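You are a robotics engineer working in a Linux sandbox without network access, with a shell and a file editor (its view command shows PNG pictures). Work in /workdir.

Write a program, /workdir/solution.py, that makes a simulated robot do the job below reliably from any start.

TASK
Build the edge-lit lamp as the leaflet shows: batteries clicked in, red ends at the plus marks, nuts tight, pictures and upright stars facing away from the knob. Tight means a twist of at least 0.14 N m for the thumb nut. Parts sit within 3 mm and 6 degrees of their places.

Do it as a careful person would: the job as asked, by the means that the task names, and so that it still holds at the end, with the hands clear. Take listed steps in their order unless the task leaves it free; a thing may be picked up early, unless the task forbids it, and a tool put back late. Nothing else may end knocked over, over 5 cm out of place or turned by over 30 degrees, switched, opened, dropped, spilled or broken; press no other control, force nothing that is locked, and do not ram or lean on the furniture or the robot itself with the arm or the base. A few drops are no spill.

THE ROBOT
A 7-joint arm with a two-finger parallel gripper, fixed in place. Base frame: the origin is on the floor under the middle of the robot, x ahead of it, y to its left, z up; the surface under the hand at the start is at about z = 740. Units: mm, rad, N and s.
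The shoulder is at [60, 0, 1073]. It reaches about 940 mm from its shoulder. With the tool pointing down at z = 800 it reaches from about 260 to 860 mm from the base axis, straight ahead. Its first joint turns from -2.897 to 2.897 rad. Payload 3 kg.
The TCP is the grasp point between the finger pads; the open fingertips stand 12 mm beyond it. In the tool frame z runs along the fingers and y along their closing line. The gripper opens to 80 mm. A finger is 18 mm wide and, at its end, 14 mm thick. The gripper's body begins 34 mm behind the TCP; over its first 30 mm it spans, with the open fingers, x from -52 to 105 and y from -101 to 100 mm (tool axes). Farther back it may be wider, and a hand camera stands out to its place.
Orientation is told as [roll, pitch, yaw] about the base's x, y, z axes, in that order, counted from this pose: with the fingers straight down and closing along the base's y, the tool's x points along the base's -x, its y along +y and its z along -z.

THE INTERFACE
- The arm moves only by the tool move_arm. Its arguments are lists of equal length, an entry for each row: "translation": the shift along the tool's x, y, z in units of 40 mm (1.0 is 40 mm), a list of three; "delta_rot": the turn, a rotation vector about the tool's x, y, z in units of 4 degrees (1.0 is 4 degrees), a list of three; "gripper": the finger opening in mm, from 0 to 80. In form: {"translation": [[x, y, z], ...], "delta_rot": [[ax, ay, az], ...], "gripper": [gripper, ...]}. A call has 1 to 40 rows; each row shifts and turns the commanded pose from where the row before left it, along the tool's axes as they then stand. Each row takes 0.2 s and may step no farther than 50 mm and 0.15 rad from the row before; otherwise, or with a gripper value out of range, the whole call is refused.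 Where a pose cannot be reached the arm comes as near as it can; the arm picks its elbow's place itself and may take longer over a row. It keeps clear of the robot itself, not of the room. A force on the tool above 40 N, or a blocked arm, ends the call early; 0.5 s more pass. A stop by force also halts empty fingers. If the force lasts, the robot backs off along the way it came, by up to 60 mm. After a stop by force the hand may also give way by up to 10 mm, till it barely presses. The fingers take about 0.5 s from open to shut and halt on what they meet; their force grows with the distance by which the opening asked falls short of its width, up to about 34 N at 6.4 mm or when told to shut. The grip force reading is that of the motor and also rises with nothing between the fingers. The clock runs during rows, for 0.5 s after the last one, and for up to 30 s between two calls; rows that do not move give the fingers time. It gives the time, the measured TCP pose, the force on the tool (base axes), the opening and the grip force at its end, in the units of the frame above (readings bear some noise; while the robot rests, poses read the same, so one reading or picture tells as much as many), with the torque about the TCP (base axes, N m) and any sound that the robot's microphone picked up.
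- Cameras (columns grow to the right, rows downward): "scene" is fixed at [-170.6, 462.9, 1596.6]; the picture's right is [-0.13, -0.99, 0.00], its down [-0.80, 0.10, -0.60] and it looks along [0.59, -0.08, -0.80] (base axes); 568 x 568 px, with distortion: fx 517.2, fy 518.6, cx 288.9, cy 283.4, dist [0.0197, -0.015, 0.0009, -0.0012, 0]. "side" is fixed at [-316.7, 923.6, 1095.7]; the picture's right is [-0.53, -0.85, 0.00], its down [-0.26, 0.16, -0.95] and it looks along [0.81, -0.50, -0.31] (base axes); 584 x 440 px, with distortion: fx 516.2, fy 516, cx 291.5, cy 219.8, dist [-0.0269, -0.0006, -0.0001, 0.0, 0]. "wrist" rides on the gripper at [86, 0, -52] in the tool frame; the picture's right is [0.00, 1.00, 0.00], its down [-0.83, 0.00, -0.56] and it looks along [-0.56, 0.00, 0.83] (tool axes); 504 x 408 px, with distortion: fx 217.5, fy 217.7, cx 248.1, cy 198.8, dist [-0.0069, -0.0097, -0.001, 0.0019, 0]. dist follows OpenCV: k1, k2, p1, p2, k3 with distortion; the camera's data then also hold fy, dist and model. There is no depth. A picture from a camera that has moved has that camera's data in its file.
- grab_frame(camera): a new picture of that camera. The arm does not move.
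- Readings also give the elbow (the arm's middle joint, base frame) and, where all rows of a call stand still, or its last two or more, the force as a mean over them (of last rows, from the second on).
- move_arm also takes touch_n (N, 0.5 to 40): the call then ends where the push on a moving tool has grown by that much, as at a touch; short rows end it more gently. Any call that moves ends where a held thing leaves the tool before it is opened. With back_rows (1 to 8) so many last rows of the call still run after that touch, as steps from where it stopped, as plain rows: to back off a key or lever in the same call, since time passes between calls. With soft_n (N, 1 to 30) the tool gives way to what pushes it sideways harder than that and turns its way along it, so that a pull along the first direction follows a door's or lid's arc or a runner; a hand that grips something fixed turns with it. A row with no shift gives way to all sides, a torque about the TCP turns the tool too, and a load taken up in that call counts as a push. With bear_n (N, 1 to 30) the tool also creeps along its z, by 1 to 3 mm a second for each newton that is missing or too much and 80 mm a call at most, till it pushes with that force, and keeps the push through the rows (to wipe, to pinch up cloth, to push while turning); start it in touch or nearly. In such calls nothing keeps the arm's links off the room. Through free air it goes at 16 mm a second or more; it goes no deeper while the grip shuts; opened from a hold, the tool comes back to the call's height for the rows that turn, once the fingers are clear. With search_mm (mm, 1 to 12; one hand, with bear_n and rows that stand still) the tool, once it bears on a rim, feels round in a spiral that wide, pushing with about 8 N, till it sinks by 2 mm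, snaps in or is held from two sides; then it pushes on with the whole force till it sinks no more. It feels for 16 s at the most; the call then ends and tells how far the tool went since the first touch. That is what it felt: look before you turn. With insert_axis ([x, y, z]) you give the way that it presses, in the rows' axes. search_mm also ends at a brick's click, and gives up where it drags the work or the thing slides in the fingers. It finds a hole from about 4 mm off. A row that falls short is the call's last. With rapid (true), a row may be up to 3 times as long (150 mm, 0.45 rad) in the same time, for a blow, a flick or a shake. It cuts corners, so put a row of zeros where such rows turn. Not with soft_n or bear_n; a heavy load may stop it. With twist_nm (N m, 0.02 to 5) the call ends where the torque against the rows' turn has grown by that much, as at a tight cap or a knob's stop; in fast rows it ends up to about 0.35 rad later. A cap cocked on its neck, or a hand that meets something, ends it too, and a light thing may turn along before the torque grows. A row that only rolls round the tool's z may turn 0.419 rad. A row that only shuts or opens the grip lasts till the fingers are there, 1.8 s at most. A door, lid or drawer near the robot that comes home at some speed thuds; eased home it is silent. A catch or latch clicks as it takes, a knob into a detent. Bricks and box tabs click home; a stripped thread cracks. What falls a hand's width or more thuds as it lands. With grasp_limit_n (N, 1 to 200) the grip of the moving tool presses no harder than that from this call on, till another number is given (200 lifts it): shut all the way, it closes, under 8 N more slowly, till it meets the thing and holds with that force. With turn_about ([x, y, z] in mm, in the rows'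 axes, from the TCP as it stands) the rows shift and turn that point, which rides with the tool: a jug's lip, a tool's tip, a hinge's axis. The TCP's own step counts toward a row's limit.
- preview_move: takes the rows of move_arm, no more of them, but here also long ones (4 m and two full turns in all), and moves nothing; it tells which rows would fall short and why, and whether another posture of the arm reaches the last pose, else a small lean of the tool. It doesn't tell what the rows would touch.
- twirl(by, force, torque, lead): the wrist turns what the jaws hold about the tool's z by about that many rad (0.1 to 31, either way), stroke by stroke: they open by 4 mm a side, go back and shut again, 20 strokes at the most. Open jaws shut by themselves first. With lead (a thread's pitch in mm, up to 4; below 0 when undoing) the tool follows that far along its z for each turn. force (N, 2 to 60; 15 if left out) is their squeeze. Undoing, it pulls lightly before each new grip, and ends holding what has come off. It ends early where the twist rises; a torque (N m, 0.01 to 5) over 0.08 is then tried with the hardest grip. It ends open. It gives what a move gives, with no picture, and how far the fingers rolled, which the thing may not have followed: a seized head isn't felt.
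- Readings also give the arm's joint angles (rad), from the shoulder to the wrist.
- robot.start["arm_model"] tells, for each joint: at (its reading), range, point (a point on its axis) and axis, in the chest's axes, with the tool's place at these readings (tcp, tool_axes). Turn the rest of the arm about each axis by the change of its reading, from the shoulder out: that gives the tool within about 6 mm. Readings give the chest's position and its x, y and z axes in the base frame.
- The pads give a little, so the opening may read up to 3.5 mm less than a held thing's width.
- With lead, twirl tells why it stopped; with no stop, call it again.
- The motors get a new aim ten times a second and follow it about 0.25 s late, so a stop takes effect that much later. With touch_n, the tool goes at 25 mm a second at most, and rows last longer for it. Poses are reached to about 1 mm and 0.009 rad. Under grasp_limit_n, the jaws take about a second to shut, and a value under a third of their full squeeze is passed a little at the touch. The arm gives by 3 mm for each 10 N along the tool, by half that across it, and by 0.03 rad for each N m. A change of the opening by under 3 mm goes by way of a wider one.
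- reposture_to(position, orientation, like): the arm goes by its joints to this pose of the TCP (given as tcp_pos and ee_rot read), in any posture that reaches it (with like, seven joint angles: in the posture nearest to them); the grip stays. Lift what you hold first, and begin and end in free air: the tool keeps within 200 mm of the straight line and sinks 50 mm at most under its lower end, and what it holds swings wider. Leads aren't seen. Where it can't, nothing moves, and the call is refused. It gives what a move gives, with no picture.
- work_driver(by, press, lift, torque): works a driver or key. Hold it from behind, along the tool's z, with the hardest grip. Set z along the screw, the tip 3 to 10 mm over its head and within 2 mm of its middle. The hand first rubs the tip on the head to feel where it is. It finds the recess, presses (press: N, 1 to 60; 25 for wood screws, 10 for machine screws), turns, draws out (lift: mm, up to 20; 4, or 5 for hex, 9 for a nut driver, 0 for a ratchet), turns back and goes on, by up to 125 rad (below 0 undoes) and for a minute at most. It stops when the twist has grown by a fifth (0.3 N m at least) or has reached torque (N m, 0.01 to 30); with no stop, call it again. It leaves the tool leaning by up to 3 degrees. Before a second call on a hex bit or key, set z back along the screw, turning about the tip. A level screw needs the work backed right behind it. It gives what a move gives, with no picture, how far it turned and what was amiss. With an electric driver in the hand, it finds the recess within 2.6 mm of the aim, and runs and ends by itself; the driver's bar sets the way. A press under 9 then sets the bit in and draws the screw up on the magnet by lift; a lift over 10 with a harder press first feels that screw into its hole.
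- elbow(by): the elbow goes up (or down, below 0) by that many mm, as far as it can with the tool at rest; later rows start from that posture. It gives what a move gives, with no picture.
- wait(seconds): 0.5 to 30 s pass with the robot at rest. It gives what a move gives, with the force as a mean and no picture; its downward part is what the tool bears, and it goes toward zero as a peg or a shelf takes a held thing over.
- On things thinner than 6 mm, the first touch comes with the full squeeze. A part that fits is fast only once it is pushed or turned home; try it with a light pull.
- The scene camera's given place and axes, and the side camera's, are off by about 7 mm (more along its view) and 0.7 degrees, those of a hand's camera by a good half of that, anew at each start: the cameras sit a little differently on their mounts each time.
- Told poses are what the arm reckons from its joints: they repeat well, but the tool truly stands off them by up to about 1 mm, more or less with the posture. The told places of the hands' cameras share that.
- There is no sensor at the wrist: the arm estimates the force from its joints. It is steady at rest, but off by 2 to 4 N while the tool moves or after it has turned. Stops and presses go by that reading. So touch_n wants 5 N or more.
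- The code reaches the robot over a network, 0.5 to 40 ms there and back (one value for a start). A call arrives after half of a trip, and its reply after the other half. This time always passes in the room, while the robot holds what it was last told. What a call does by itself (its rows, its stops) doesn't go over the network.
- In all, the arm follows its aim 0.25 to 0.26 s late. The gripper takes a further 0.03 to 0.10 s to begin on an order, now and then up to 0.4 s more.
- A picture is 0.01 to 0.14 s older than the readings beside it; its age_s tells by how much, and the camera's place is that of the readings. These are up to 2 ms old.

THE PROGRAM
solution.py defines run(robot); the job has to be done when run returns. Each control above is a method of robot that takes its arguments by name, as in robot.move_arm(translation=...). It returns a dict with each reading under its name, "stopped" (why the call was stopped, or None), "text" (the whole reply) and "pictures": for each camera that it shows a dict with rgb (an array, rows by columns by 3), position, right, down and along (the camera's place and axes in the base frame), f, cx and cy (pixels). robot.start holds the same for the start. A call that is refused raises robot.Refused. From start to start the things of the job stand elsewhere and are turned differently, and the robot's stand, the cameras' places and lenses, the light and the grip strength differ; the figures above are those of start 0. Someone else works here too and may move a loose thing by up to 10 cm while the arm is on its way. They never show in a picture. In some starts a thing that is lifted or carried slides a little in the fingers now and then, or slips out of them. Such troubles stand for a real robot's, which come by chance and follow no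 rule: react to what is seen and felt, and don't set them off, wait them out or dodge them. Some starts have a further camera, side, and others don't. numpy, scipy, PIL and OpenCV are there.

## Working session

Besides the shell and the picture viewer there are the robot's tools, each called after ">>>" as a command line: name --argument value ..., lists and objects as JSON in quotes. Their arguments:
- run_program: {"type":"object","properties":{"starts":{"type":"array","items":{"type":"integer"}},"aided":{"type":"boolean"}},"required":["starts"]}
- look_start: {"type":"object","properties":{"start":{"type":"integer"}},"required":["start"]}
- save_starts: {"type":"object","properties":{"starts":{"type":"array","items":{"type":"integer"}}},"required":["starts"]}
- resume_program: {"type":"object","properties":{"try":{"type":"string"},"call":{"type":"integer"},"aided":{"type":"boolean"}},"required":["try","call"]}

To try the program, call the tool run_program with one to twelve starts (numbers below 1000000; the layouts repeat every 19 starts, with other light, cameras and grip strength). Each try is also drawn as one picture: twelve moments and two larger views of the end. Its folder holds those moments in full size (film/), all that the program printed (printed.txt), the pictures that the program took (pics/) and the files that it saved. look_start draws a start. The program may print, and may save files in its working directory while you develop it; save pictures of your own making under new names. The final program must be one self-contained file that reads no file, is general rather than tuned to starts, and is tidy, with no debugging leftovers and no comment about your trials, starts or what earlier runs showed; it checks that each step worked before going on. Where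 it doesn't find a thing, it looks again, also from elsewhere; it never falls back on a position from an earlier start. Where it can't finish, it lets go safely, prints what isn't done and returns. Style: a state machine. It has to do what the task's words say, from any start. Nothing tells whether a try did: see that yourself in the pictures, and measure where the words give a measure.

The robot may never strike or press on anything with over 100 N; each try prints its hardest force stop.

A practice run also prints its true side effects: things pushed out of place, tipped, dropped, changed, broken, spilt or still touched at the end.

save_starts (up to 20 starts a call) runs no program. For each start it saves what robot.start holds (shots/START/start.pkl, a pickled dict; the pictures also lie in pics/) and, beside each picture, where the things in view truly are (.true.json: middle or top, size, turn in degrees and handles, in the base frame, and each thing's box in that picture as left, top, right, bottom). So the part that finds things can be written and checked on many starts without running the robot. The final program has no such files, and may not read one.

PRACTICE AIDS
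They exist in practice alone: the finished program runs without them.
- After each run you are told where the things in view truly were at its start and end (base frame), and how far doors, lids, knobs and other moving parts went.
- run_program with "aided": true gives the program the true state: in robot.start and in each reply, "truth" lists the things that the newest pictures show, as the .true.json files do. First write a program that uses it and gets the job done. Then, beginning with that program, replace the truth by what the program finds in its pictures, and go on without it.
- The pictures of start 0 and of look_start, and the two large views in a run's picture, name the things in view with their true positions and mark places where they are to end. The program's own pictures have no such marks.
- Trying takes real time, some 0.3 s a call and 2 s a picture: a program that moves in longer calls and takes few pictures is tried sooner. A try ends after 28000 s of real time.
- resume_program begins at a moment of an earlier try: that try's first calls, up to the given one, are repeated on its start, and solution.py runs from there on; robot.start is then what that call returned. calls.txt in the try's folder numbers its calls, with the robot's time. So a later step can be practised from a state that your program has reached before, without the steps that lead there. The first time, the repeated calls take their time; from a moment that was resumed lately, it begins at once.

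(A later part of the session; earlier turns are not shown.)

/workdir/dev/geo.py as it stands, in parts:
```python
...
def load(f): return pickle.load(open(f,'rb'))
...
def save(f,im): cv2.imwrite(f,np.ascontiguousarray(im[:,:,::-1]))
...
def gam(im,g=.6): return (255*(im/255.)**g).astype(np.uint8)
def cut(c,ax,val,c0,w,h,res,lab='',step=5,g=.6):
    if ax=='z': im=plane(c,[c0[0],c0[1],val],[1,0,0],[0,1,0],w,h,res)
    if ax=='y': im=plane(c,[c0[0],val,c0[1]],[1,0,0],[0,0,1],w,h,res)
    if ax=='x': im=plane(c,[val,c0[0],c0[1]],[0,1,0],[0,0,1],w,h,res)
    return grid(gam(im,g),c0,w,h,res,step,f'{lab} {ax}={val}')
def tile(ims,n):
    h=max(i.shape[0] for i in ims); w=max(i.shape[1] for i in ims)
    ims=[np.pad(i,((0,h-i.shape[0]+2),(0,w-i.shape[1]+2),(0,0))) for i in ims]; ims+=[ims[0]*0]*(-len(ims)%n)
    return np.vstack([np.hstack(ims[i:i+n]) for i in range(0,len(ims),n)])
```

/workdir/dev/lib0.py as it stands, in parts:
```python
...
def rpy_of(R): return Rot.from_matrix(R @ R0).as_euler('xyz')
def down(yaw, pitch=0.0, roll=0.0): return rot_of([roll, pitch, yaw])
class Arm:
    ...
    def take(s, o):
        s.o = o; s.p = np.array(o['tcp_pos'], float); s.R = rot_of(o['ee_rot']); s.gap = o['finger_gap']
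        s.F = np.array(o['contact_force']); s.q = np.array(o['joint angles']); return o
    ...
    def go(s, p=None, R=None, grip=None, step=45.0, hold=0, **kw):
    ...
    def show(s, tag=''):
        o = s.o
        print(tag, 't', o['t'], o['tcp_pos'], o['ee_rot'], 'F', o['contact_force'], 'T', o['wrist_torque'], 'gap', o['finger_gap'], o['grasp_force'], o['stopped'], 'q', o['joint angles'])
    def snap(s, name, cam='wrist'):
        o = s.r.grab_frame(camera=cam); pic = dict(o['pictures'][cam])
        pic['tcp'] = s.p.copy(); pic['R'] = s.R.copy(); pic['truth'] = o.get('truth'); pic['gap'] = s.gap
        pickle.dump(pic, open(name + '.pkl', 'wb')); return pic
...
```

View /workdir/pics/a.png

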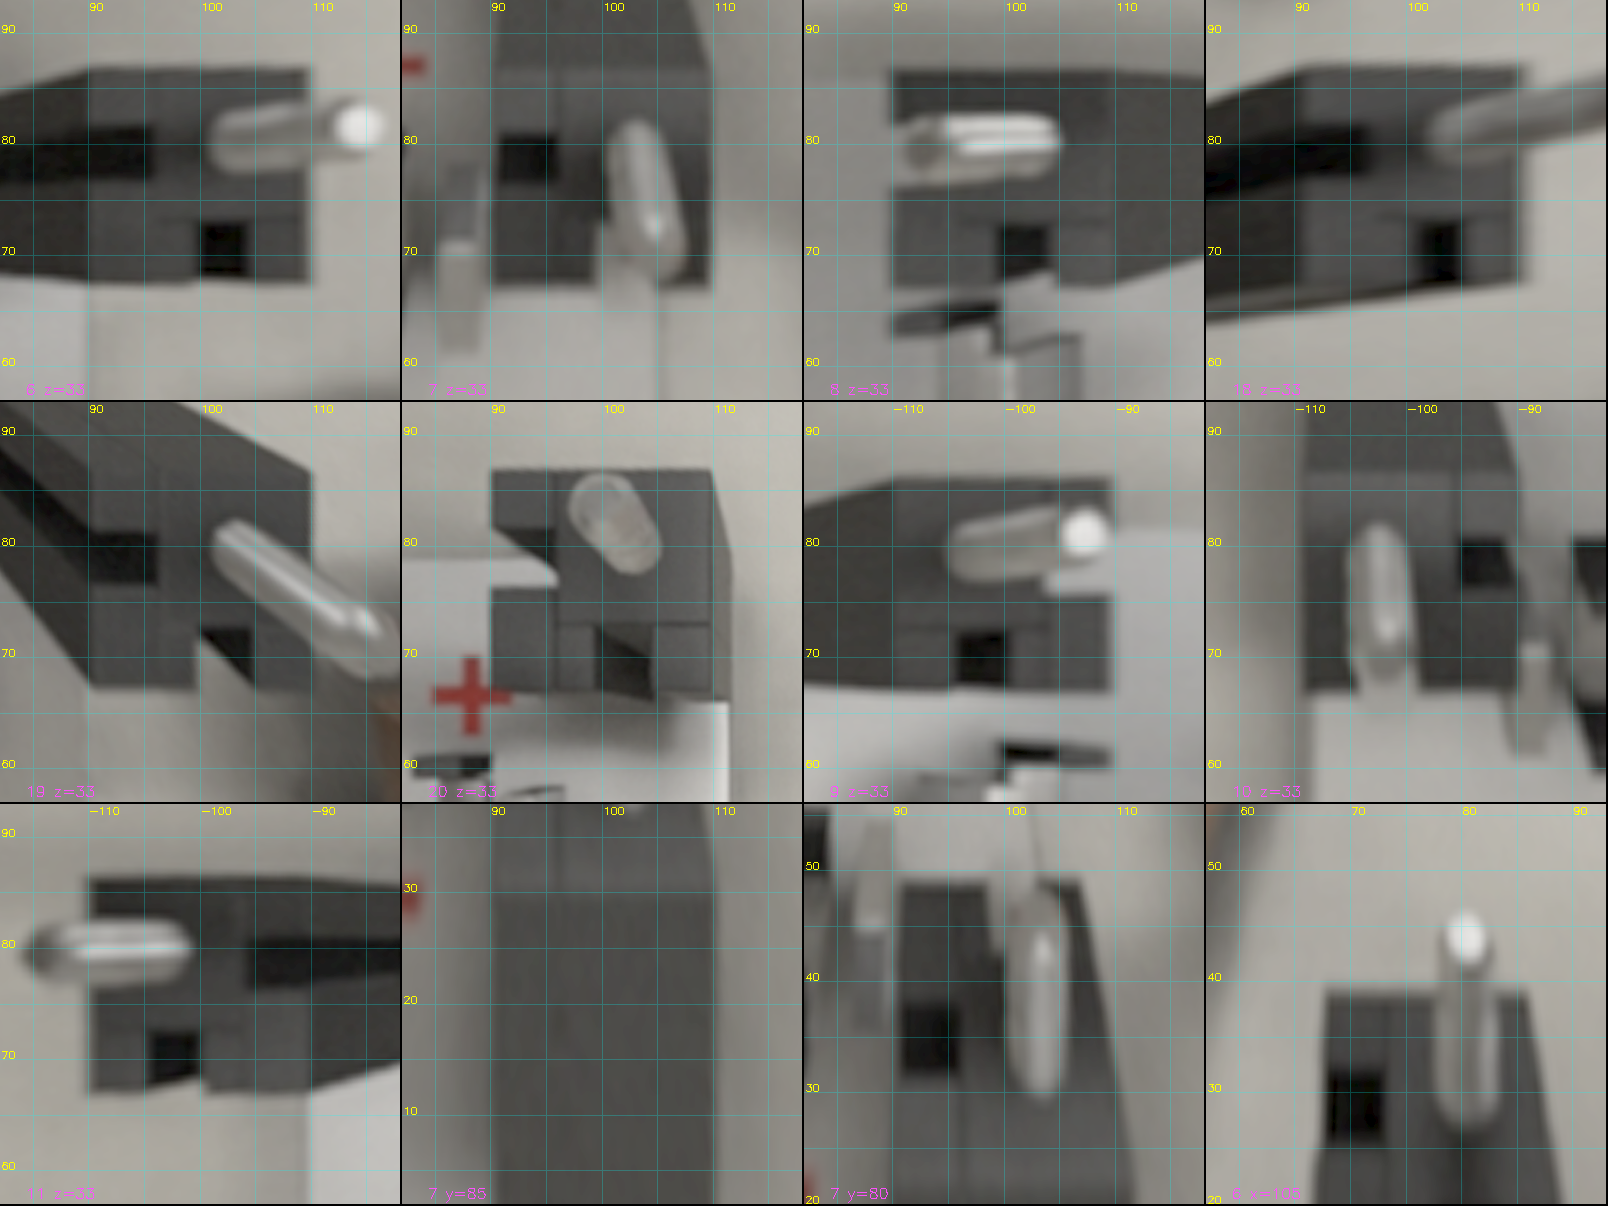

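```bash
cd /workdir; python3 -c "
import sys; sys.path.insert(0,'dev')
from geo import *
L=load('dev/baseviews.pkl')
for c in L: c['position']=c['position']-[0,2,0]
pickle.dump(L,open('dev/baseviews2.pkl','wb'))
ims=[cut(L[k],'z',0,(25,58),76,38,.095,k) for k in (18,17)]+[cut(L[k],'z',z,(25,58),76,38,.095,k) for k,z in ((13,12),(14,12))]+[cut(L[k],'z',5,(52,16),38,38,.095,k) for k in (18,20,19,13)]
save('pics/a.png',np.vstack([tile(ims[:4],2),tile(ims[4:],4)[:,:1604]]))"
```

```text
(no output)
```

View /workdir/pics/a.png

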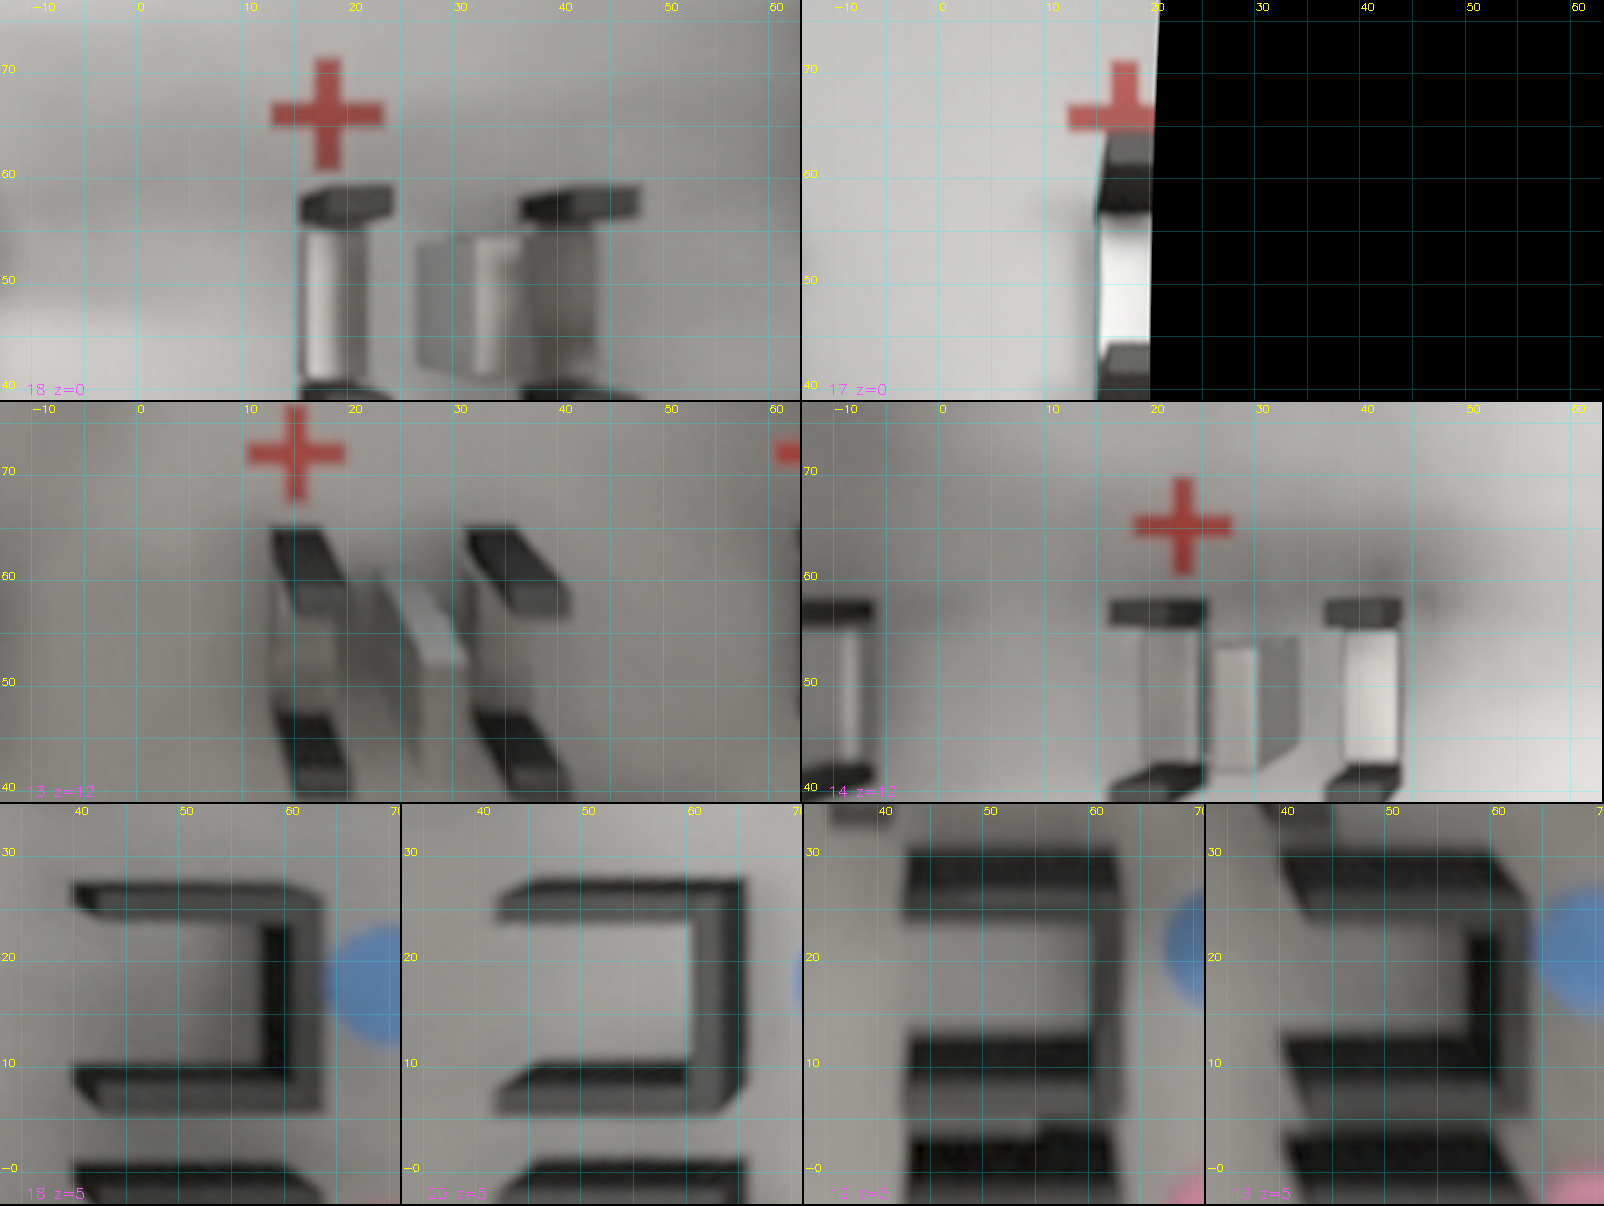

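```bash
cd /workdir && cat >> dev/lib0.py <<'E'
def fr(c, yaw):
    a = math.radians(yaw); u = np.array([math.cos(a), math.sin(a), 0]); v = np.array([-u[1], u[0], 0])
    return lambda x, y, z: np.array([c[0], c[1], 0]) + x * u + y * v + [0, 0, z]
class Kin:
    def __init__(s, start):
        m = start['arm_model']; off = np.array(start['chest position'])
        s.at = np.array(m['at']); s.lim = np.array(m['range']); s.pt = np.array(m['point']) + off
        s.ax = np.array(m['axis']); s.ax /= np.linalg.norm(s.ax, axis=1)[:, None]
        s.tcp = np.array(m['tcp']) + off; s.R = np.array(m['tool_axes']).T
    def fk(s, q):
        R = np.eye(3); t = np.zeros(3); A = []; P = []
        for a, p, d in zip(s.ax, s.pt, q - s.at):
            A.append(R @ a); P.append(R @ p + t); Q = cv2.Rodrigues(a * d)[0]
            t = t + R @ (p - Q @ p); R = R @ Q
        p = R @ s.tcp + t; A = np.array(A)
        return p, R @ s.R, np.vstack([np.cross(A, p - np.array(P)).T / 300, A.T])
    def ik(s, p, R):
        az = math.atan2(p[1], p[0] - 60); yaw = math.atan2(-R[0, 1], R[1, 1])
        q = np.array([az, .6, 0, 1.6, 0, .9, (az - yaw + 3.9) % (2 * math.pi) - 3.9])
        for i in range(60):
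            p1, R1, J = s.fk(q); e = np.r_[(p - p1) / 300, cv2.Rodrigues(R @ R1.T)[0].ravel()]
            Ji = J.T @ np.linalg.inv(J @ J.T + 1e-4 * np.eye(6)); g = np.zeros(7); g[2] = -.3 * q[2] * (i < 45)
            d = Ji @ e + g - Ji @ (J @ g); q = np.clip(q + d * min(1, .4 / np.abs(d).max()), s.lim[:, 0], s.lim[:, 1])
        return q, np.linalg.norm(e)
def jump(a, K, p, R):
    q, e = K.ik(np.array(p, float), R)
    try: a.take(a.r.reposture_to(position=[float(x) for x in p], orientation=rpy_of(R).tolist(), like=q.tolist()))
    except a.r.Refused as x: print('refused', x, e)
    return q
E
cat > dev/e3.py <<'E'
import time
def run(robot):
    a = Arm(robot); K = Kin(robot.start); t0 = time.time(); print('clock', t0)
    rad = math.radians
    def see(name, p, R, via=960):
        if via: a.go([a.p[0], a.p[1], max(via, a.p[2])]); q = jump(a, K, [p[0], p[1], max(via, p[2])], R)
        a.go(p, R, hold=1); a.snap(name); print(name, a.o['t'], (a.p - p).round(1), a.q)
    if robot.start['tcp_pos'][0] > 450:
        p = np.array([400, 400, 850.]); R = down(rad(47)); q = jump(a, K, p, R); a.show('jump'); print(q.round(3), a.o['text'])
        def rel(t, r=(0, 0, 0), hold=0, **k):
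            o = robot.move_arm(translation=[list(np.array(t) / 40)] + [[0, 0, 0]] * hold, delta_rot=[list(np.array(r) / rad(4))] + [[0, 0, 0]] * hold, gripper=[80] * (hold + 1), **k); a.take(o)
            print(t, r, o['t'], (R.T @ (a.p - p)).round(2), (1000 * Rot.from_matrix(R.T @ a.R).as_rotvec()).round(1), o['contact_force'])
        for t in [(0, 0, 0)] * 2 + [(.3, 0, 0)] * 4 + [(-.3, 0, 0)] * 4 + [(0, .3, 0)] * 4 + [(0, -.3, 0)] * 4 + [(0, 0, 10), (0, 0, 0), (0, 0, -10), (0, 0, 0)]: rel(t)
        for r in [(0, 0, .002)] * 5 + [(0, 0, -.002)] * 5 + [(0, .002, 0)] * 4 + [(0, -.002, 0)] * 4: rel((0, 0, 0), r)
        rel((0, 0, 10), touch_n=8); rel((0, 0, -10), hold=4); rel((30, 0, 0), hold=4); rel((-30, 0, 0), hold=4)
        print('clock', time.time()); return
    B = fr((503, 480), -48); D = fr((307, 716), -42); S = fr((641, 271), -51)
    for k, yaw in enumerate((-48, 42, 132, 222)): see(f'b{k}', B(0, 0, 850), down(rad(yaw)), 900 if k == 0 else 850)
    see('f80', [330, 330, 790], down(rad(42)), 880)
    for g in (50, 25, 10, 0):
        a.go(grip=g, hold=4); a.snap(f'f{g}')
    a.go(grip=80, hold=2)
    see('n0', [331, 425, 775], down(rad(42)), 830)
    see('l0', fr((190, 586), -49)(-30, 0, 790), down(rad(-49)), 850); see('l1', fr((190, 586), -49)(-30, 0, 790), down(rad(41)), 850)
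    see('l2', fr((138, 552), -58)(-70, 0, 765), down(rad(-58)), 830)
    a.snap('side0', 'side'); see('h', [0, 560, 880], down(rad(60)), 880); a.snap('side1', 'side'); a.go(R=down(rad(150))); a.snap('side2', 'side')
    see('d0', D(0, -20, 850), down(rad(48)), 880); see('d1', D(0, 20, 850), down(rad(138)), 850); see('d2', D(0, 20, 850), down(rad(-32)), 850)
    see('d3', D(-70, -70, 815), down(rad(48)), 850)
    see('d4', D(0, -170, 800), down(rad(48), -.3), 880)
    see('d5', D(-210, -20, 800), down(rad(-32), -.3), 880)
    see('r0', S(0, -120, 840), down(rad(39))); see('r1', S(0, -10, 870), down(rad(39), -.3), 0)
    see('r2', S(-60, -20, 860), down(rad(-51)), 900); see('r3', S(-120, 40, 900), down(rad(-20)), 900); see('r4', S(0, 90, 930), down(rad(39)), 940)
    see('r5', S(0, 40, 925), down(rad(219)), 940)
    print('clock', time.time())
E
cat dev/lib0.py dev/e3.py > solution.py
```

```text
(no output)
```

>>> run_program --starts '[11,4]'

```text
start 11: the program ran to its end; ended at 121 s after 99 calls; force stops 0; side effects: none; picture: runs/005_start11/film.png
truly, at the start (base frame, mm): lamp base middle [503.0, 480.0, 769.0], turned -48.0 degrees; green light bar middle [190.0, 586.0, 749.0], turned -49.0 degrees; pink light bar middle [244.0, 593.0, 749.0], turned -36.0 degrees; blue light bar middle [138.0, 552.0, 749.0], turned -58.0 degrees; short panel middle [539.0, 187.0, 763.0], turned -51.0 degrees; short panel middle [573.0, 215.0, 763.0], turned -51.0 degrees; long panel middle [607.0, 243.0, 763.0], turned -51.0 degrees; star panel middle [641.0, 271.0, 763.0], turned -51.0 degrees; green pane middle [675.0, 299.0, 786.0], turned -51.0 degrees; pink pane middle [709.0, 327.0, 805.0], turned -51.0 degrees; blue pane middle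 [743.0, 354.0, 822.0], turned -51.0 degrees; slotted deck middle [307.0, 716.0, 773.0], turned -42.0 degrees; battery middle [448.0, 208.0, 747.0], turned 26.0 degrees; battery middle [331.0, 425.0, 747.0], turned -5.0 degrees; battery middle [612.0, 376.0, 747.0], turned 78.0 degrees; thumb nut middle [311.0, 525.0, 747.0], turned 171.0 degrees
truly, at the end (base frame, mm): lamp base middle [503.0, 480.0, 769.0], turned -48.0 degrees; green light bar middle [189.0, 586.0, 749.0], turned -49.0 degrees; pink light bar middle [244.0, 593.0, 749.0], turned -36.0 degrees; blue light bar middle [138.0, 552.0, 749.0], turned -58.0 degrees; short panel middle [539.0, 187.0, 763.0], turned -51.0 degrees; short panel middle [573.0, 215.0, 763.0], turned -51.0 degrees; long panel middle [607.0, 243.0, 763.0], turned -51.0 degrees; star panel middle [641.0, 271.0, 763.0], turned -51.0 degrees; green pane middle [675.0, 299.0, 786.0], turned -51.0 degrees; pink pane middle [709.0, 327.0, 805.0], turned -51.0 degrees; blue pane middle [743.0, 354.0, 822.0], turned -51.0 degrees; slotted deck middle [307.0, 716.0, 773.0], turned -42.0 degrees; battery middle [448.0, 208.0, 747.0], turned 26.0 degrees; battery middle [331.0, 425.0, 747.0], turned -5.0 degrees; battery middle [612.0, 376.0, 747.0], turned 78.0 degrees; thumb nut middle [311.0, 525.0, 747.0], turned 171.0 degrees
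clock 1798001568.774852
b0 4.3 [-0.4  0.1  0.6] [0.824 0.597 0.002 1.812 0.    0.728 1.66 ]
b1 8.8 [ 0.  -0.2  0. ] [ 0.808  0.602  0.021  1.805 -0.028  0.738  0.115]
b2 13.4 [ 0.1 -0.1  0.1] [ 0.791  0.602  0.037  1.805 -0.023  0.738 -1.464]
b3 17.9 [ 0.3 -0.2 -0.1] [ 0.771  0.602  0.059  1.808 -0.049  0.731 -3.018]
solution.py:65: RuntimeWarning: divide by zero encountered in scalar divide
  d = Ji @ e + g - Ji @ (J @ g); q = np.clip(q + d * min(1, .4 / np.abs(d).max()), s.lim[:, 0], s.lim[:, 1])
f80 25.0 [-0.8 -0.5 -0.3] [ 0.867  0.291  0.014  2.621 -0.023  0.229  0.171]
n0 36.9 [ 0.2 -0.1 -0.2] [ 0.976  0.461  0.023  2.354 -0.03   0.323  0.291]
l0 42.2 [ 0.2 -0.   0.4] [ 1.824  0.703 -0.436  1.916  0.489  0.623  1.923]
l1 46.8 [ 0.4 -0.7 -0.1] [ 1.417  0.641 -0.026  1.937  0.03   0.565  0.656]
l2 55.2 [ 0.5 -0.5 -0.8] [ 1.173  0.723  0.321  1.932 -0.417  0.546 -3.494]
h 63.7 [0.2 0.  0. ] [1.67  0.326 0.005 2.176 0.007 0.637 0.628]
d0 70.8 [-0.5  0.3  0.5] [ 1.26   0.853 -0.014  1.351  0.012  0.934  0.401]
d1 75.4 [0.  0.3 0. ] [ 1.236  1.007 -0.012  1.073  0.012  1.054 -1.19 ]
d2 81.9 [ 0.3 -1.1 -0.1] [ 1.234  1.007 -0.01   1.075  0.009  1.058  1.78 ]
d3 86.0 [ 0.4 -0.6 -0.1] [ 1.354  0.874  0.016  1.412 -0.023  0.862  0.543]
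d4 90.3 [-0.3 -0.5 -0.4] [ 1.391  0.562 -0.072  2.142 -0.52   0.206  0.99 ]
refused it found no way there; nothing moved 0.23117058196518878
d5 94.0 [ 11.5 -52.6  17.3] [ 1.571  1.379 -0.157  0.485 -0.134  1.349  1.836]
r0 100.4 [-0.8  0.  -0.3] [ 0.391  0.332 -0.009  2.311  0.005  0.501 -0.307]
r1 101.8 [ 0.4 -0.8 -0.3] [ 0.339  0.45   0.094  2.121  0.126  0.283 -0.377]
r2 106.6 [-0.2 -0.4 -0.4] [ 0.559  0.476 -0.033  1.993  0.014  0.674  1.407]
r3 109.8 [ 0.2 -0.1  0.1] [ 0.616  0.545  0.01   1.752 -0.002  0.85   0.983]
r4 113.9 [-0.8  0.5  0.2] [ 0.469  0.702 -0.003  1.403  0.009  1.033 -0.213]
r5 120.6 [-0.2  0.2  0.3] [ 0.412  0.552  0.047  1.67  -0.033  0.918 -3.353]
clock 1798001743.7017033

start 4: the program ran to its end; ended at 35 s after 45 calls; force stops 0; side effects: none; picture: runs/005_start4/film.png
truly, at the start (base frame, mm): lamp base middle [409.0, 551.0, 769.0], turned 137.0 degrees; green light bar middle [86.0, 622.0, 749.0], turned -35.0 degrees; pink light bar middle [120.0, 673.0, 749.0], turned -45.0 degrees; blue light bar middle [74.0, 562.0, 749.0], turned -45.0 degrees; short panel middle [526.0, 222.0, 763.0], turned -42.0 degrees; short panel middle [555.0, 255.0, 763.0], turned -42.0 degrees; long panel middle [585.0, 287.0, 763.0], turned -42.0 degrees; star panel middle [614.0, 320.0, 763.0], turned -42.0 degrees; green pane middle [644.0, 352.0, 786.0], turned -42.0 degrees; pink pane middle [674.0, 385.0, 805.0], turned -42.0 degrees; blue pane middle [703.0, 418.0, 822.0], turned -42.0 degrees; slotted deck middle [232.0, 752.0, 773.0], turned -34.0 degrees; battery middle [540.0, 456.0, 747.0], turned -167.0 degrees; battery middle [428.0, 217.0, 747.0], turned 140.0 degrees; battery middle [356.0, 236.0,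 747.0], turned 173.0 degrees; thumb nut middle [212.0, 556.0, 747.0], turned -163.0 degrees
truly, at the end (base frame, mm): lamp base middle [409.0, 551.0, 769.0], turned 137.0 degrees; green light bar middle [86.0, 622.0, 749.0], turned -35.0 degrees; pink light bar middle [120.0, 673.0, 749.0], turned -45.0 degrees; blue light bar middle [74.0, 562.0, 749.0], turned -45.0 degrees; short panel middle [526.0, 222.0, 763.0], turned -42.0 degrees; short panel middle [555.0, 255.0, 763.0], turned -42.0 degrees; long panel middle [585.0, 287.0, 763.0], turned -42.0 degrees; star panel middle [614.0, 320.0, 763.0], turned -42.0 degrees; green pane middle [644.0, 352.0, 786.0], turned -42.0 degrees; pink pane middle [674.0, 385.0, 805.0], turned -42.0 degrees; blue pane middle [703.0, 418.0, 822.0], turned -42.0 degrees; slotted deck middle [232.0, 752.0, 773.0], turned -34.0 degrees; battery middle [540.0, 456.0, 747.0], turned -167.0 degrees; battery middle [428.0, 217.0, 747.0], turned 140.0 degrees; battery middle [356.0, 236.0, 747.0], turned 173.0 degrees; thumb nut middle [212.0, 556.0, 747.0], turned -163.0 degrees
3] [-0.2, 2.2, 1.2]
(0, 0.3, 0) (0, 0, 0) 11.7 [-0.41  1.61  0.3 ] [-2.  -0.   3.3] [0.5, 1.5, 0.6]
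(0, -0.3, 0) (0, 0, 0) 12.4 [-0.33  1.4   0.3 ] [-2.  -0.   3.3] [0.8, 1.8, 0.4]
(0, -0.3, 0) (0, 0, 0) 13.1 [0.2  0.36 0.3 ] [-2.  -0.   3.3] [0.0, 2.3, 0.8]
(0, -0.3, 0) (0, 0, 0) 13.8 [0.13 0.43 0.3 ] [-2.  -0.   3.3] [0.0, 2.5, 0.8]
(0, -0.3, 0) (0, 0, 0) 14.5 [0.13 0.43 0.3 ] [-2.  -0.   3.3] [-0.2, 2.5, 0.7]
(0, 0, 10) (0, 0, 0) 15.2 [-0.21  0.06  9.7 ] [-2.  -0.   3.3] [-0.9, 1.7, 1.0]
(0, 0, 0) (0, 0, 0) 15.9 [0.07 0.07 9.9 ] [-2.  -0.   3.3] [-0.6, 1.6, 0.8]
(0, 0, -10) (0, 0, 0) 16.6 [0.49 0.23 0.3 ] [-2.  -0.   3.3] [0.0, 1.5, 0.6]
(0, 0, 0) (0, 0, 0) 17.3 [0.35 0.22 0.3 ] [-2.  -0.   3.3] [-0.1, 1.3, 0.6]
(0, 0, 0) (0, 0, 0.002) 18.0 [0.35 0.22 0.3 ] [-2.  -0.   3.3] [0.0, 1.4, 0.6]
(0, 0, 0) (0, 0, 0.002) 18.7 [0.35 0.22 0.2 ] [-2.  -0.   3.3] [0.1, 1.4, 0.7]
(0, 0, 0) (0, 0, 0.002) 19.4 [0.35 0.22 0.2 ] [-2.  -0.   3.3] [0.1, 1.3, 0.8]
(0, 0, 0) (0, 0, 0.002) 20.1 [0.35 0.22 0.2 ] [-2.  -0.   3.3] [0.1, 1.2, 1.0]
(0, 0, 0) (0, 0, 0.002) 20.8 [0.35 0.22 0.3 ] [-2.  -0.  12.3] [0.2, 1.6, 0.4]
(0, 0, 0) (0, 0, -0.002) 21.5 [0.35 0.22 0.3 ] [-2.  -0.  12.3] [0.2, 1.5, 0.1]
(0, 0, 0) (0, 0, -0.002) 22.2 [0.35 0.22 0.3 ] [-2.  -0.   3.3] [0.2, 0.9, -0.1]
(0, 0, 0) (0, 0, -0.002) 22.9 [0.35 0.22 0.3 ] [-2.  -0.   3.3] [0.2, 1.1, -0.2]
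(0, 0, 0) (0, 0, -0.002) 23.6 [0.35 0.22 0.3 ] [-2.  -0.   3.3] [0.2, 1.1, -0.4]
(0, 0, 0) (0, 0, -0.002) 24.4 [0.35 0.22 0.3 ] [-2.  -0.   3.3] [0.2, 1.1, -0.2]
(0, 0, 0) (0, 0.002, 0) 25.1 [0.35 0.22 0.3 ] [-2.  -0.   3.3] [0.5, 1.1, -0.3]
(0, 0, 0) (0, 0.002, 0) 25.8 [0.35 0.22 0.3 ] [-2.  -0.   3.3] [0.3, 1.0, -0.2]
(0, 0, 0) (0, 0.002, 0) 26.4 [0.35 0.22 0.3 ] [-2.  -0.   3.3] [0.5, 0.9, -0.3]
(0, 0, 0) (0, 0.002, 0) 27.2 [0.13 0.29 0.2 ] [1.  9.  3.3] [-0.6, 2.0, 0.1]
(0, 0, 0) (0, -0.002, 0) 27.9 [0.27 0.29 0.3 ] [1.  9.  3.3] [-0.7, 2.0, 0.0]
(0, 0, 0) (0, -0.002, 0) 28.6 [0.27 0.29 0.2 ] [1.  9.  3.3] [-0.5, 1.9, 0.0]
(0, 0, 0) (0, -0.002, 0) 29.3 [0.42 0.16 0.2 ] [-2.  -0.   3.3] [0.2, 1.4, 0.0]
(0, 0, 0) (0, -0.002, 0) 30.0 [0.35 0.22 0.2 ] [-2.  -0.   3.3] [0.2, 1.4, 0.0]
(0, 0, 10) (0, 0, 0) 30.9 [ 0.19  0.5  10.5 ] [-2.  -0.   3.3] [-0.4, -0.1, 1.1]
(0, 0, -10) (0, 0, 0) 32.4 [0.35 0.22 0.2 ] [-2.  -0.   3.3] [-0.7, 0.0, 0.0]
(30, 0, 0) (0, 0, 0) 33.9 [30.    0.06  0.  ] [-2.  -0.   3.3] [0.1, 0.4, 0.1]
(-30, 0, 0) (0, 0, 0) 35.4 [ 0.27  0.43 -0.1 ] [-2.  -0.   3.3] [0.0, 0.1, 0.1]
clock 1798001611.0085032
```

```bash
cd /workdir; ls runs; for d in runs/00[56]*; do cat $d/printed.txt | cut -c1-200; done
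```

```text
002_start1
003_start0
004_start4
005_start11
005_start4
clock 1798001568.774852
b0 4.3 [-0.4  0.1  0.6] [0.824 0.597 0.002 1.812 0.    0.728 1.66 ]
b1 8.8 [ 0.  -0.2  0. ] [ 0.808  0.602  0.021  1.805 -0.028  0.738  0.115]
b2 13.4 [ 0.1 -0.1  0.1] [ 0.791  0.602  0.037  1.805 -0.023  0.738 -1.464]
b3 17.9 [ 0.3 -0.2 -0.1] [ 0.771  0.602  0.059  1.808 -0.049  0.731 -3.018]
solution.py:65: RuntimeWarning: divide by zero encountered in scalar divide
  d = Ji @ e + g - Ji @ (J @ g); q = np.clip(q + d * min(1, .4 / np.abs(d).max()), s.lim[:, 0], s.lim[:, 1])
f80 25.0 [-0.8 -0.5 -0.3] [ 0.867  0.291  0.014  2.621 -0.023  0.229  0.171]
n0 36.9 [ 0.2 -0.1 -0.2] [ 0.976  0.461  0.023  2.354 -0.03   0.323  0.291]
l0 42.2 [ 0.2 -0.   0.4] [ 1.824  0.703 -0.436  1.916  0.489  0.623  1.923]
l1 46.8 [ 0.4 -0.7 -0.1] [ 1.417  0.641 -0.026  1.937  0.03   0.565  0.656]
l2 55.2 [ 0.5 -0.5 -0.8] [ 1.173  0.723  0.321  1.932 -0.417  0.546 -3.494]
h 63.7 [0.2 0.  0. ] [1.67  0.326 0.005 2.176 0.007 0.637 0.628]
d0 70.8 [-0.5  0.3  0.5] [ 1.26   0.853 -0.014  1.351  0.012  0.934  0.401]
d1 75.4 [0.  0.3 0. ] [ 1.236  1.007 -0.012  1.073  0.012  1.054 -1.19 ]
d2 81.9 [ 0.3 -1.1 -0.1] [ 1.234  1.007 -0.01   1.075  0.009  1.058  1.78 ]
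d3 86.0 [ 0.4 -0.6 -0.1] [ 1.354  0.874  0.016  1.412 -0.023  0.862  0.543]
d4 90.3 [-0.3 -0.5 -0.4] [ 1.391  0.562 -0.072  2.142 -0.52   0.206  0.99 ]
refused it found no way there; nothing moved 0.23117058196518878
d5 94.0 [ 11.5 -52.6  17.3] [ 1.571  1.379 -0.157  0.485 -0.134  1.349  1.836]
r0 100.4 [-0.8  0.  -0.3] [ 0.391  0.332 -0.009  2.311  0.005  0.501 -0.307]
r1 101.8 [ 0.4 -0.8 -0.3] [ 0.339  0.45   0.094  2.121  0.126  0.283 -0.377]
r2 106.6 [-0.2 -0.4 -0.4] [ 0.559  0.476 -0.033  1.993  0.014  0.674  1.407]
r3 109.8 [ 0.2 -0.1  0.1] [ 0.616  0.545  0.01   1.752 -0.002  0.85   0.983]
r4 113.9 [-0.8  0.5  0.2] [ 0.469  0.702 -0.003  1.403  0.009  1.033 -0.213]
r5 120.6 [-0.2  0.2  0.3] [ 0.412  0.552  0.047  1.67  -0.033  0.918 -3.353]
clock 1798001743.7017033
clock 1798001567.9320307
jump t 1.9 [399.6, 400.1, 849.9] [0.0, 0.002, 0.818] F [0.8, 1.5, 0.1] T [-0.24, 0.17, -0.02] gap 79.9 0.0 None q [0.848, 0.309, 0.017, 2.313, -0.009, 0.522, 0.054]
[ 0.866  0.308  0.     2.313 -0.     0.521  0.046] t: 1.9
tcp_pos: [399.6, 400.1, 849.9]
ee_rot: [0.0, 0.002, 0.818]
contact_force: [0.8, 1.5, 0.1]
wrist_torque: [-0.24, 0.17, -0.02]
finger_gap: 79.9
grasp_force: 0.0
joint angles: [0.848, 0.309, 0.017, 2.313, -0.009, 0.522, 0.054]
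elbow: [174.1, 132.1, 1348.9]
chest position: [0.1, 0.1, 1073.0]
chest axes: [[1.0, 0.0002, 0.0], [-0.0002, 1.0, 0.0], [0.0, 0.0, 1.0]]
(0, 0, 0) (0, 0, 0) 2.6 [0.27 0.29 0.2 ] [-2.  -0.   3.3] [0.6, 2.1, 0.2]
(0, 0, 0) (0, 0, 0) 3.3 [0.27 0.29 0.2 ] [-2.  -0.   3.3] [0.5, 2.2, 0.2]
(0.3, 0, 0) (0, 0, 0) 4.0 [0.27 0.29 0.2 ] [-2.  -0.   3.3] [0.4, 2.1, 0.2]
(0.3, 0, 0) (0, 0, 0) 4.7 [0.27 0.29 0.2 ] [-2.  -0.   3.3] [0.3, 2.3, 0.1]
(0.3, 0, 0) (0, 0, 0) 5.4 [ 1.15 -0.38  0.3 ] [-2.  -0.   3.3] [0.3, 2.9, 0.8]
(0.3, 0, 0) (0, 0, 0) 6.1 [ 1.14 -0.24  0.4 ] [-2.  -0.   3.3] [0.4, 2.5, 0.5]
(-0.3, 0, 0) (0, 0, 0) 6.8 [ 1.14 -0.24  0.4 ] [-2.  -0.   3.3] [0.4, 2.7, 0.7]
(-0.3, 0, 0) (0, 0, 0) 7.5 [ 1.14 -0.24  0.4 ] [-2.  -0.   3.3] [0.3, 2.7, 0.9]
(-0.3, 0, 0) (0, 0, 0) 8.2 [0.27 0.29 0.3 ] [-2.  -0.   3.3] [0.1, 2.0, 0.9]
(-0.3, 0, 0) (0, 0, 0) 8.9 [0.27 0.29 0.2 ] [-2.  -0.   3.3] [-0.1, 2.1, 0.8]
(0, 0.3, 0) (0, 0, 0) 9.6 [0.2  0.22 0.2 ] [-2.  -0.   3.3] [-0.1, 2.1, 0.9]
(0, 0.3, 0) (0, 0, 0) 10.3 [0.27 0.29 0.2 ] [-2.  -0.   3.3] [-0.1, 2.1, 1.2]
(0, 0.3, 0) (0, 0, 0) 11.0 [0.27 0.29 0.2 ] [-2.  -0.   3.3] [-0.2, 2.2, 1.2]
(0, 0.3, 0) (0, 0, 0) 11.7 [-0.41  1.61  0.3 ] [-2.  -0.   3.3] [0.5, 1.5, 0.6]
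(0, -0.3, 0) (0, 0, 0) 12.4 [-0.33  1.4   0.3 ] [-2.  -0.   3.3] [0.8, 1.8, 0.4]
(0, -0.3, 0) (0, 0, 0) 13.1 [0.2  0.36 0.3 ] [-2.  -0.   3.3] [0.0, 2.3, 0.8]
(0, -0.3, 0) (0, 0, 0) 13.8 [0.13 0.43 0.3 ] [-2.  -0.   3.3] [0.0, 2.5, 0.8]
(0, -0.3, 0) (0, 0, 0) 14.5 [0.13 0.43 0.3 ] [-2.  -0.   3.3] [-0.2, 2.5, 0.7]
(0, 0, 10) (0, 0, 0) 15.2 [-0.21  0.06  9.7 ] [-2.  -0.   3.3] [-0.9, 1.7, 1.0]
(0, 0, 0) (0, 0, 0) 15.9 [0.07 0.07 9.9 ] [-2.  -0.   3.3] [-0.6, 1.6, 0.8]
(0, 0, -10) (0, 0, 0) 16.6 [0.49 0.23 0.3 ] [-2.  -0.   3.3] [0.0, 1.5, 0.6]
(0, 0, 0) (0, 0, 0) 17.3 [0.35 0.22 0.3 ] [-2.  -0.   3.3] [-0.1, 1.3, 0.6]
(0, 0, 0) (0, 0, 0.002) 18.0 [0.35 0.22 0.3 ] [-2.  -0.   3.3] [0.0, 1.4, 0.6]
(0, 0, 0) (0, 0, 0.002) 18.7 [0.35 0.22 0.2 ] [-2.  -0.   3.3] [0.1, 1.4, 0.7]
(0, 0, 0) (0, 0, 0.002) 19.4 [0.35 0.22 0.2 ] [-2.  -0.   3.3] [0.1, 1.3, 0.8]
(0, 0, 0) (0, 0, 0.002) 20.1 [0.35 0.22 0.2 ] [-2.  -0.   3.3] [0.1, 1.2, 1.0]
(0, 0, 0) (0, 0, 0.002) 20.8 [0.35 0.22 0.3 ] [-2.  -0.  12.3] [0.2, 1.6, 0.4]
(0, 0, 0) (0, 0, -0.002) 21.5 [0.35 0.22 0.3 ] [-2.  -0.  12.3] [0.2, 1.5, 0.1]
(0, 0, 0) (0, 0, -0.002) 22.2 [0.35 0.22 0.3 ] [-2.  -0.   3.3] [0.2, 0.9, -0.1]
(0, 0, 0) (0, 0, -0.002) 22.9 [0.35 0.22 0.3 ] [-2.  -0.   3.3] [0.2, 1.1, -0.2]
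(0, 0, 0) (0, 0, -0.002) 23.6 [0.35 0.22 0.3 ] [-2.  -0.   3.3] [0.2, 1.1, -0.4]
(0, 0, 0) (0, 0, -0.002) 24.4 [0.35 0.22 0.3 ] [-2.  -0.   3.3] [0.2, 1.1, -0.2]
(0, 0, 0) (0, 0.002, 0) 25.1 [0.35 0.22 0.3 ] [-2.  -0.   3.3] [0.5, 1.1, -0.3]
(0, 0, 0) (0, 0.002, 0) 25.8 [0.35 0.22 0.3 ] [-2.  -0.   3.3] [0.3, 1.0, -0.2]
(0, 0, 0) (0, 0.002, 0) 26.4 [0.35 0.22 0.3 ] [-2.  -0.   3.3] [0.5, 0.9, -0.3]
(0, 0, 0) (0, 0.002, 0) 27.2 [0.13 0.29 0.2 ] [1.  9.  3.3] [-0.6, 2.0, 0.1]
(0, 0, 0) (0, -0.002, 0) 27.9 [0.27 0.29 0.3 ] [1.  9.  3.3] [-0.7, 2.0, 0.0]
(0, 0, 0) (0, -0.002, 0) 28.6 [0.27 0.29 0.2 ] [1.  9.  3.3] [-0.5, 1.9, 0.0]
(0, 0, 0) (0, -0.002, 0) 29.3 [0.42 0.16 0.2 ] [-2.  -0.   3.3] [0.2, 1.4, 0.0]
(0, 0, 0) (0, -0.002, 0) 30.0 [0.35 0.22 0.2 ] [-2.  -0.   3.3] [0.2, 1.4, 0.0]
(0, 0, 10) (0, 0, 0) 30.9 [ 0.19  0.5  10.5 ] [-2.  -0.   3.3] [-0.4, -0.1, 1.1]
(0, 0, -10) (0, 0, 0) 32.4 [0.35 0.22 0.2 ] [-2.  -0.   3.3] [-0.7, 0.0, 0.0]
(30, 0, 0) (0, 0, 0) 33.9 [30.    0.06  0.  ] [-2.  -0.   3.3] [0.1, 0.4, 0.1]
(-30, 0, 0) (0, 0, 0) 35.4 [ 0.27  0.43 -0.1 ] [-2.  -0.   3.3] [0.0, 0.1, 0.1]
clock 1798001611.0085032
```

```bash
cd /workdir; cat >> dev/geo.py <<'E'
def up(c,s=1.6,crop=None,g=.8,flip=True):
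    im=c['rgb'][::-1,::-1] if flip else c['rgb']
    if crop: im=im[crop[1]:crop[3],crop[0]:crop[2]]
    return gam(cv2.resize(np.ascontiguousarray(im),None,fx=s,fy=s,interpolation=cv2.INTER_CUBIC),g)
E
python3 -c "
import sys; sys.path.insert(0,'dev')
from geo import *
d='runs/005_start11/'
a=tile([up(load(d+f'{k}.pkl'),3,(120,30,390,190),.55) for k in ('f80','f25','f10','f0')],2)
b=tile([up(load(d+f'{k}.pkl'),2.4,(300,60,584,330),.6,False) for k in ('side1','side2')],2)
save('pics/a.png',np.vstack([a,np.pad(b,((0,0),(0,a.shape[1]-b.shape[1]),(0,0)))]))
save('pics/b.png',tile([up(load(d+f'{k}.pkl'),1.15,(0,40,504,408)) for k in ('d0','d4','d5','r0','r1','r2','r3','r4','r5')],3))"
```

```text
(no output)
```

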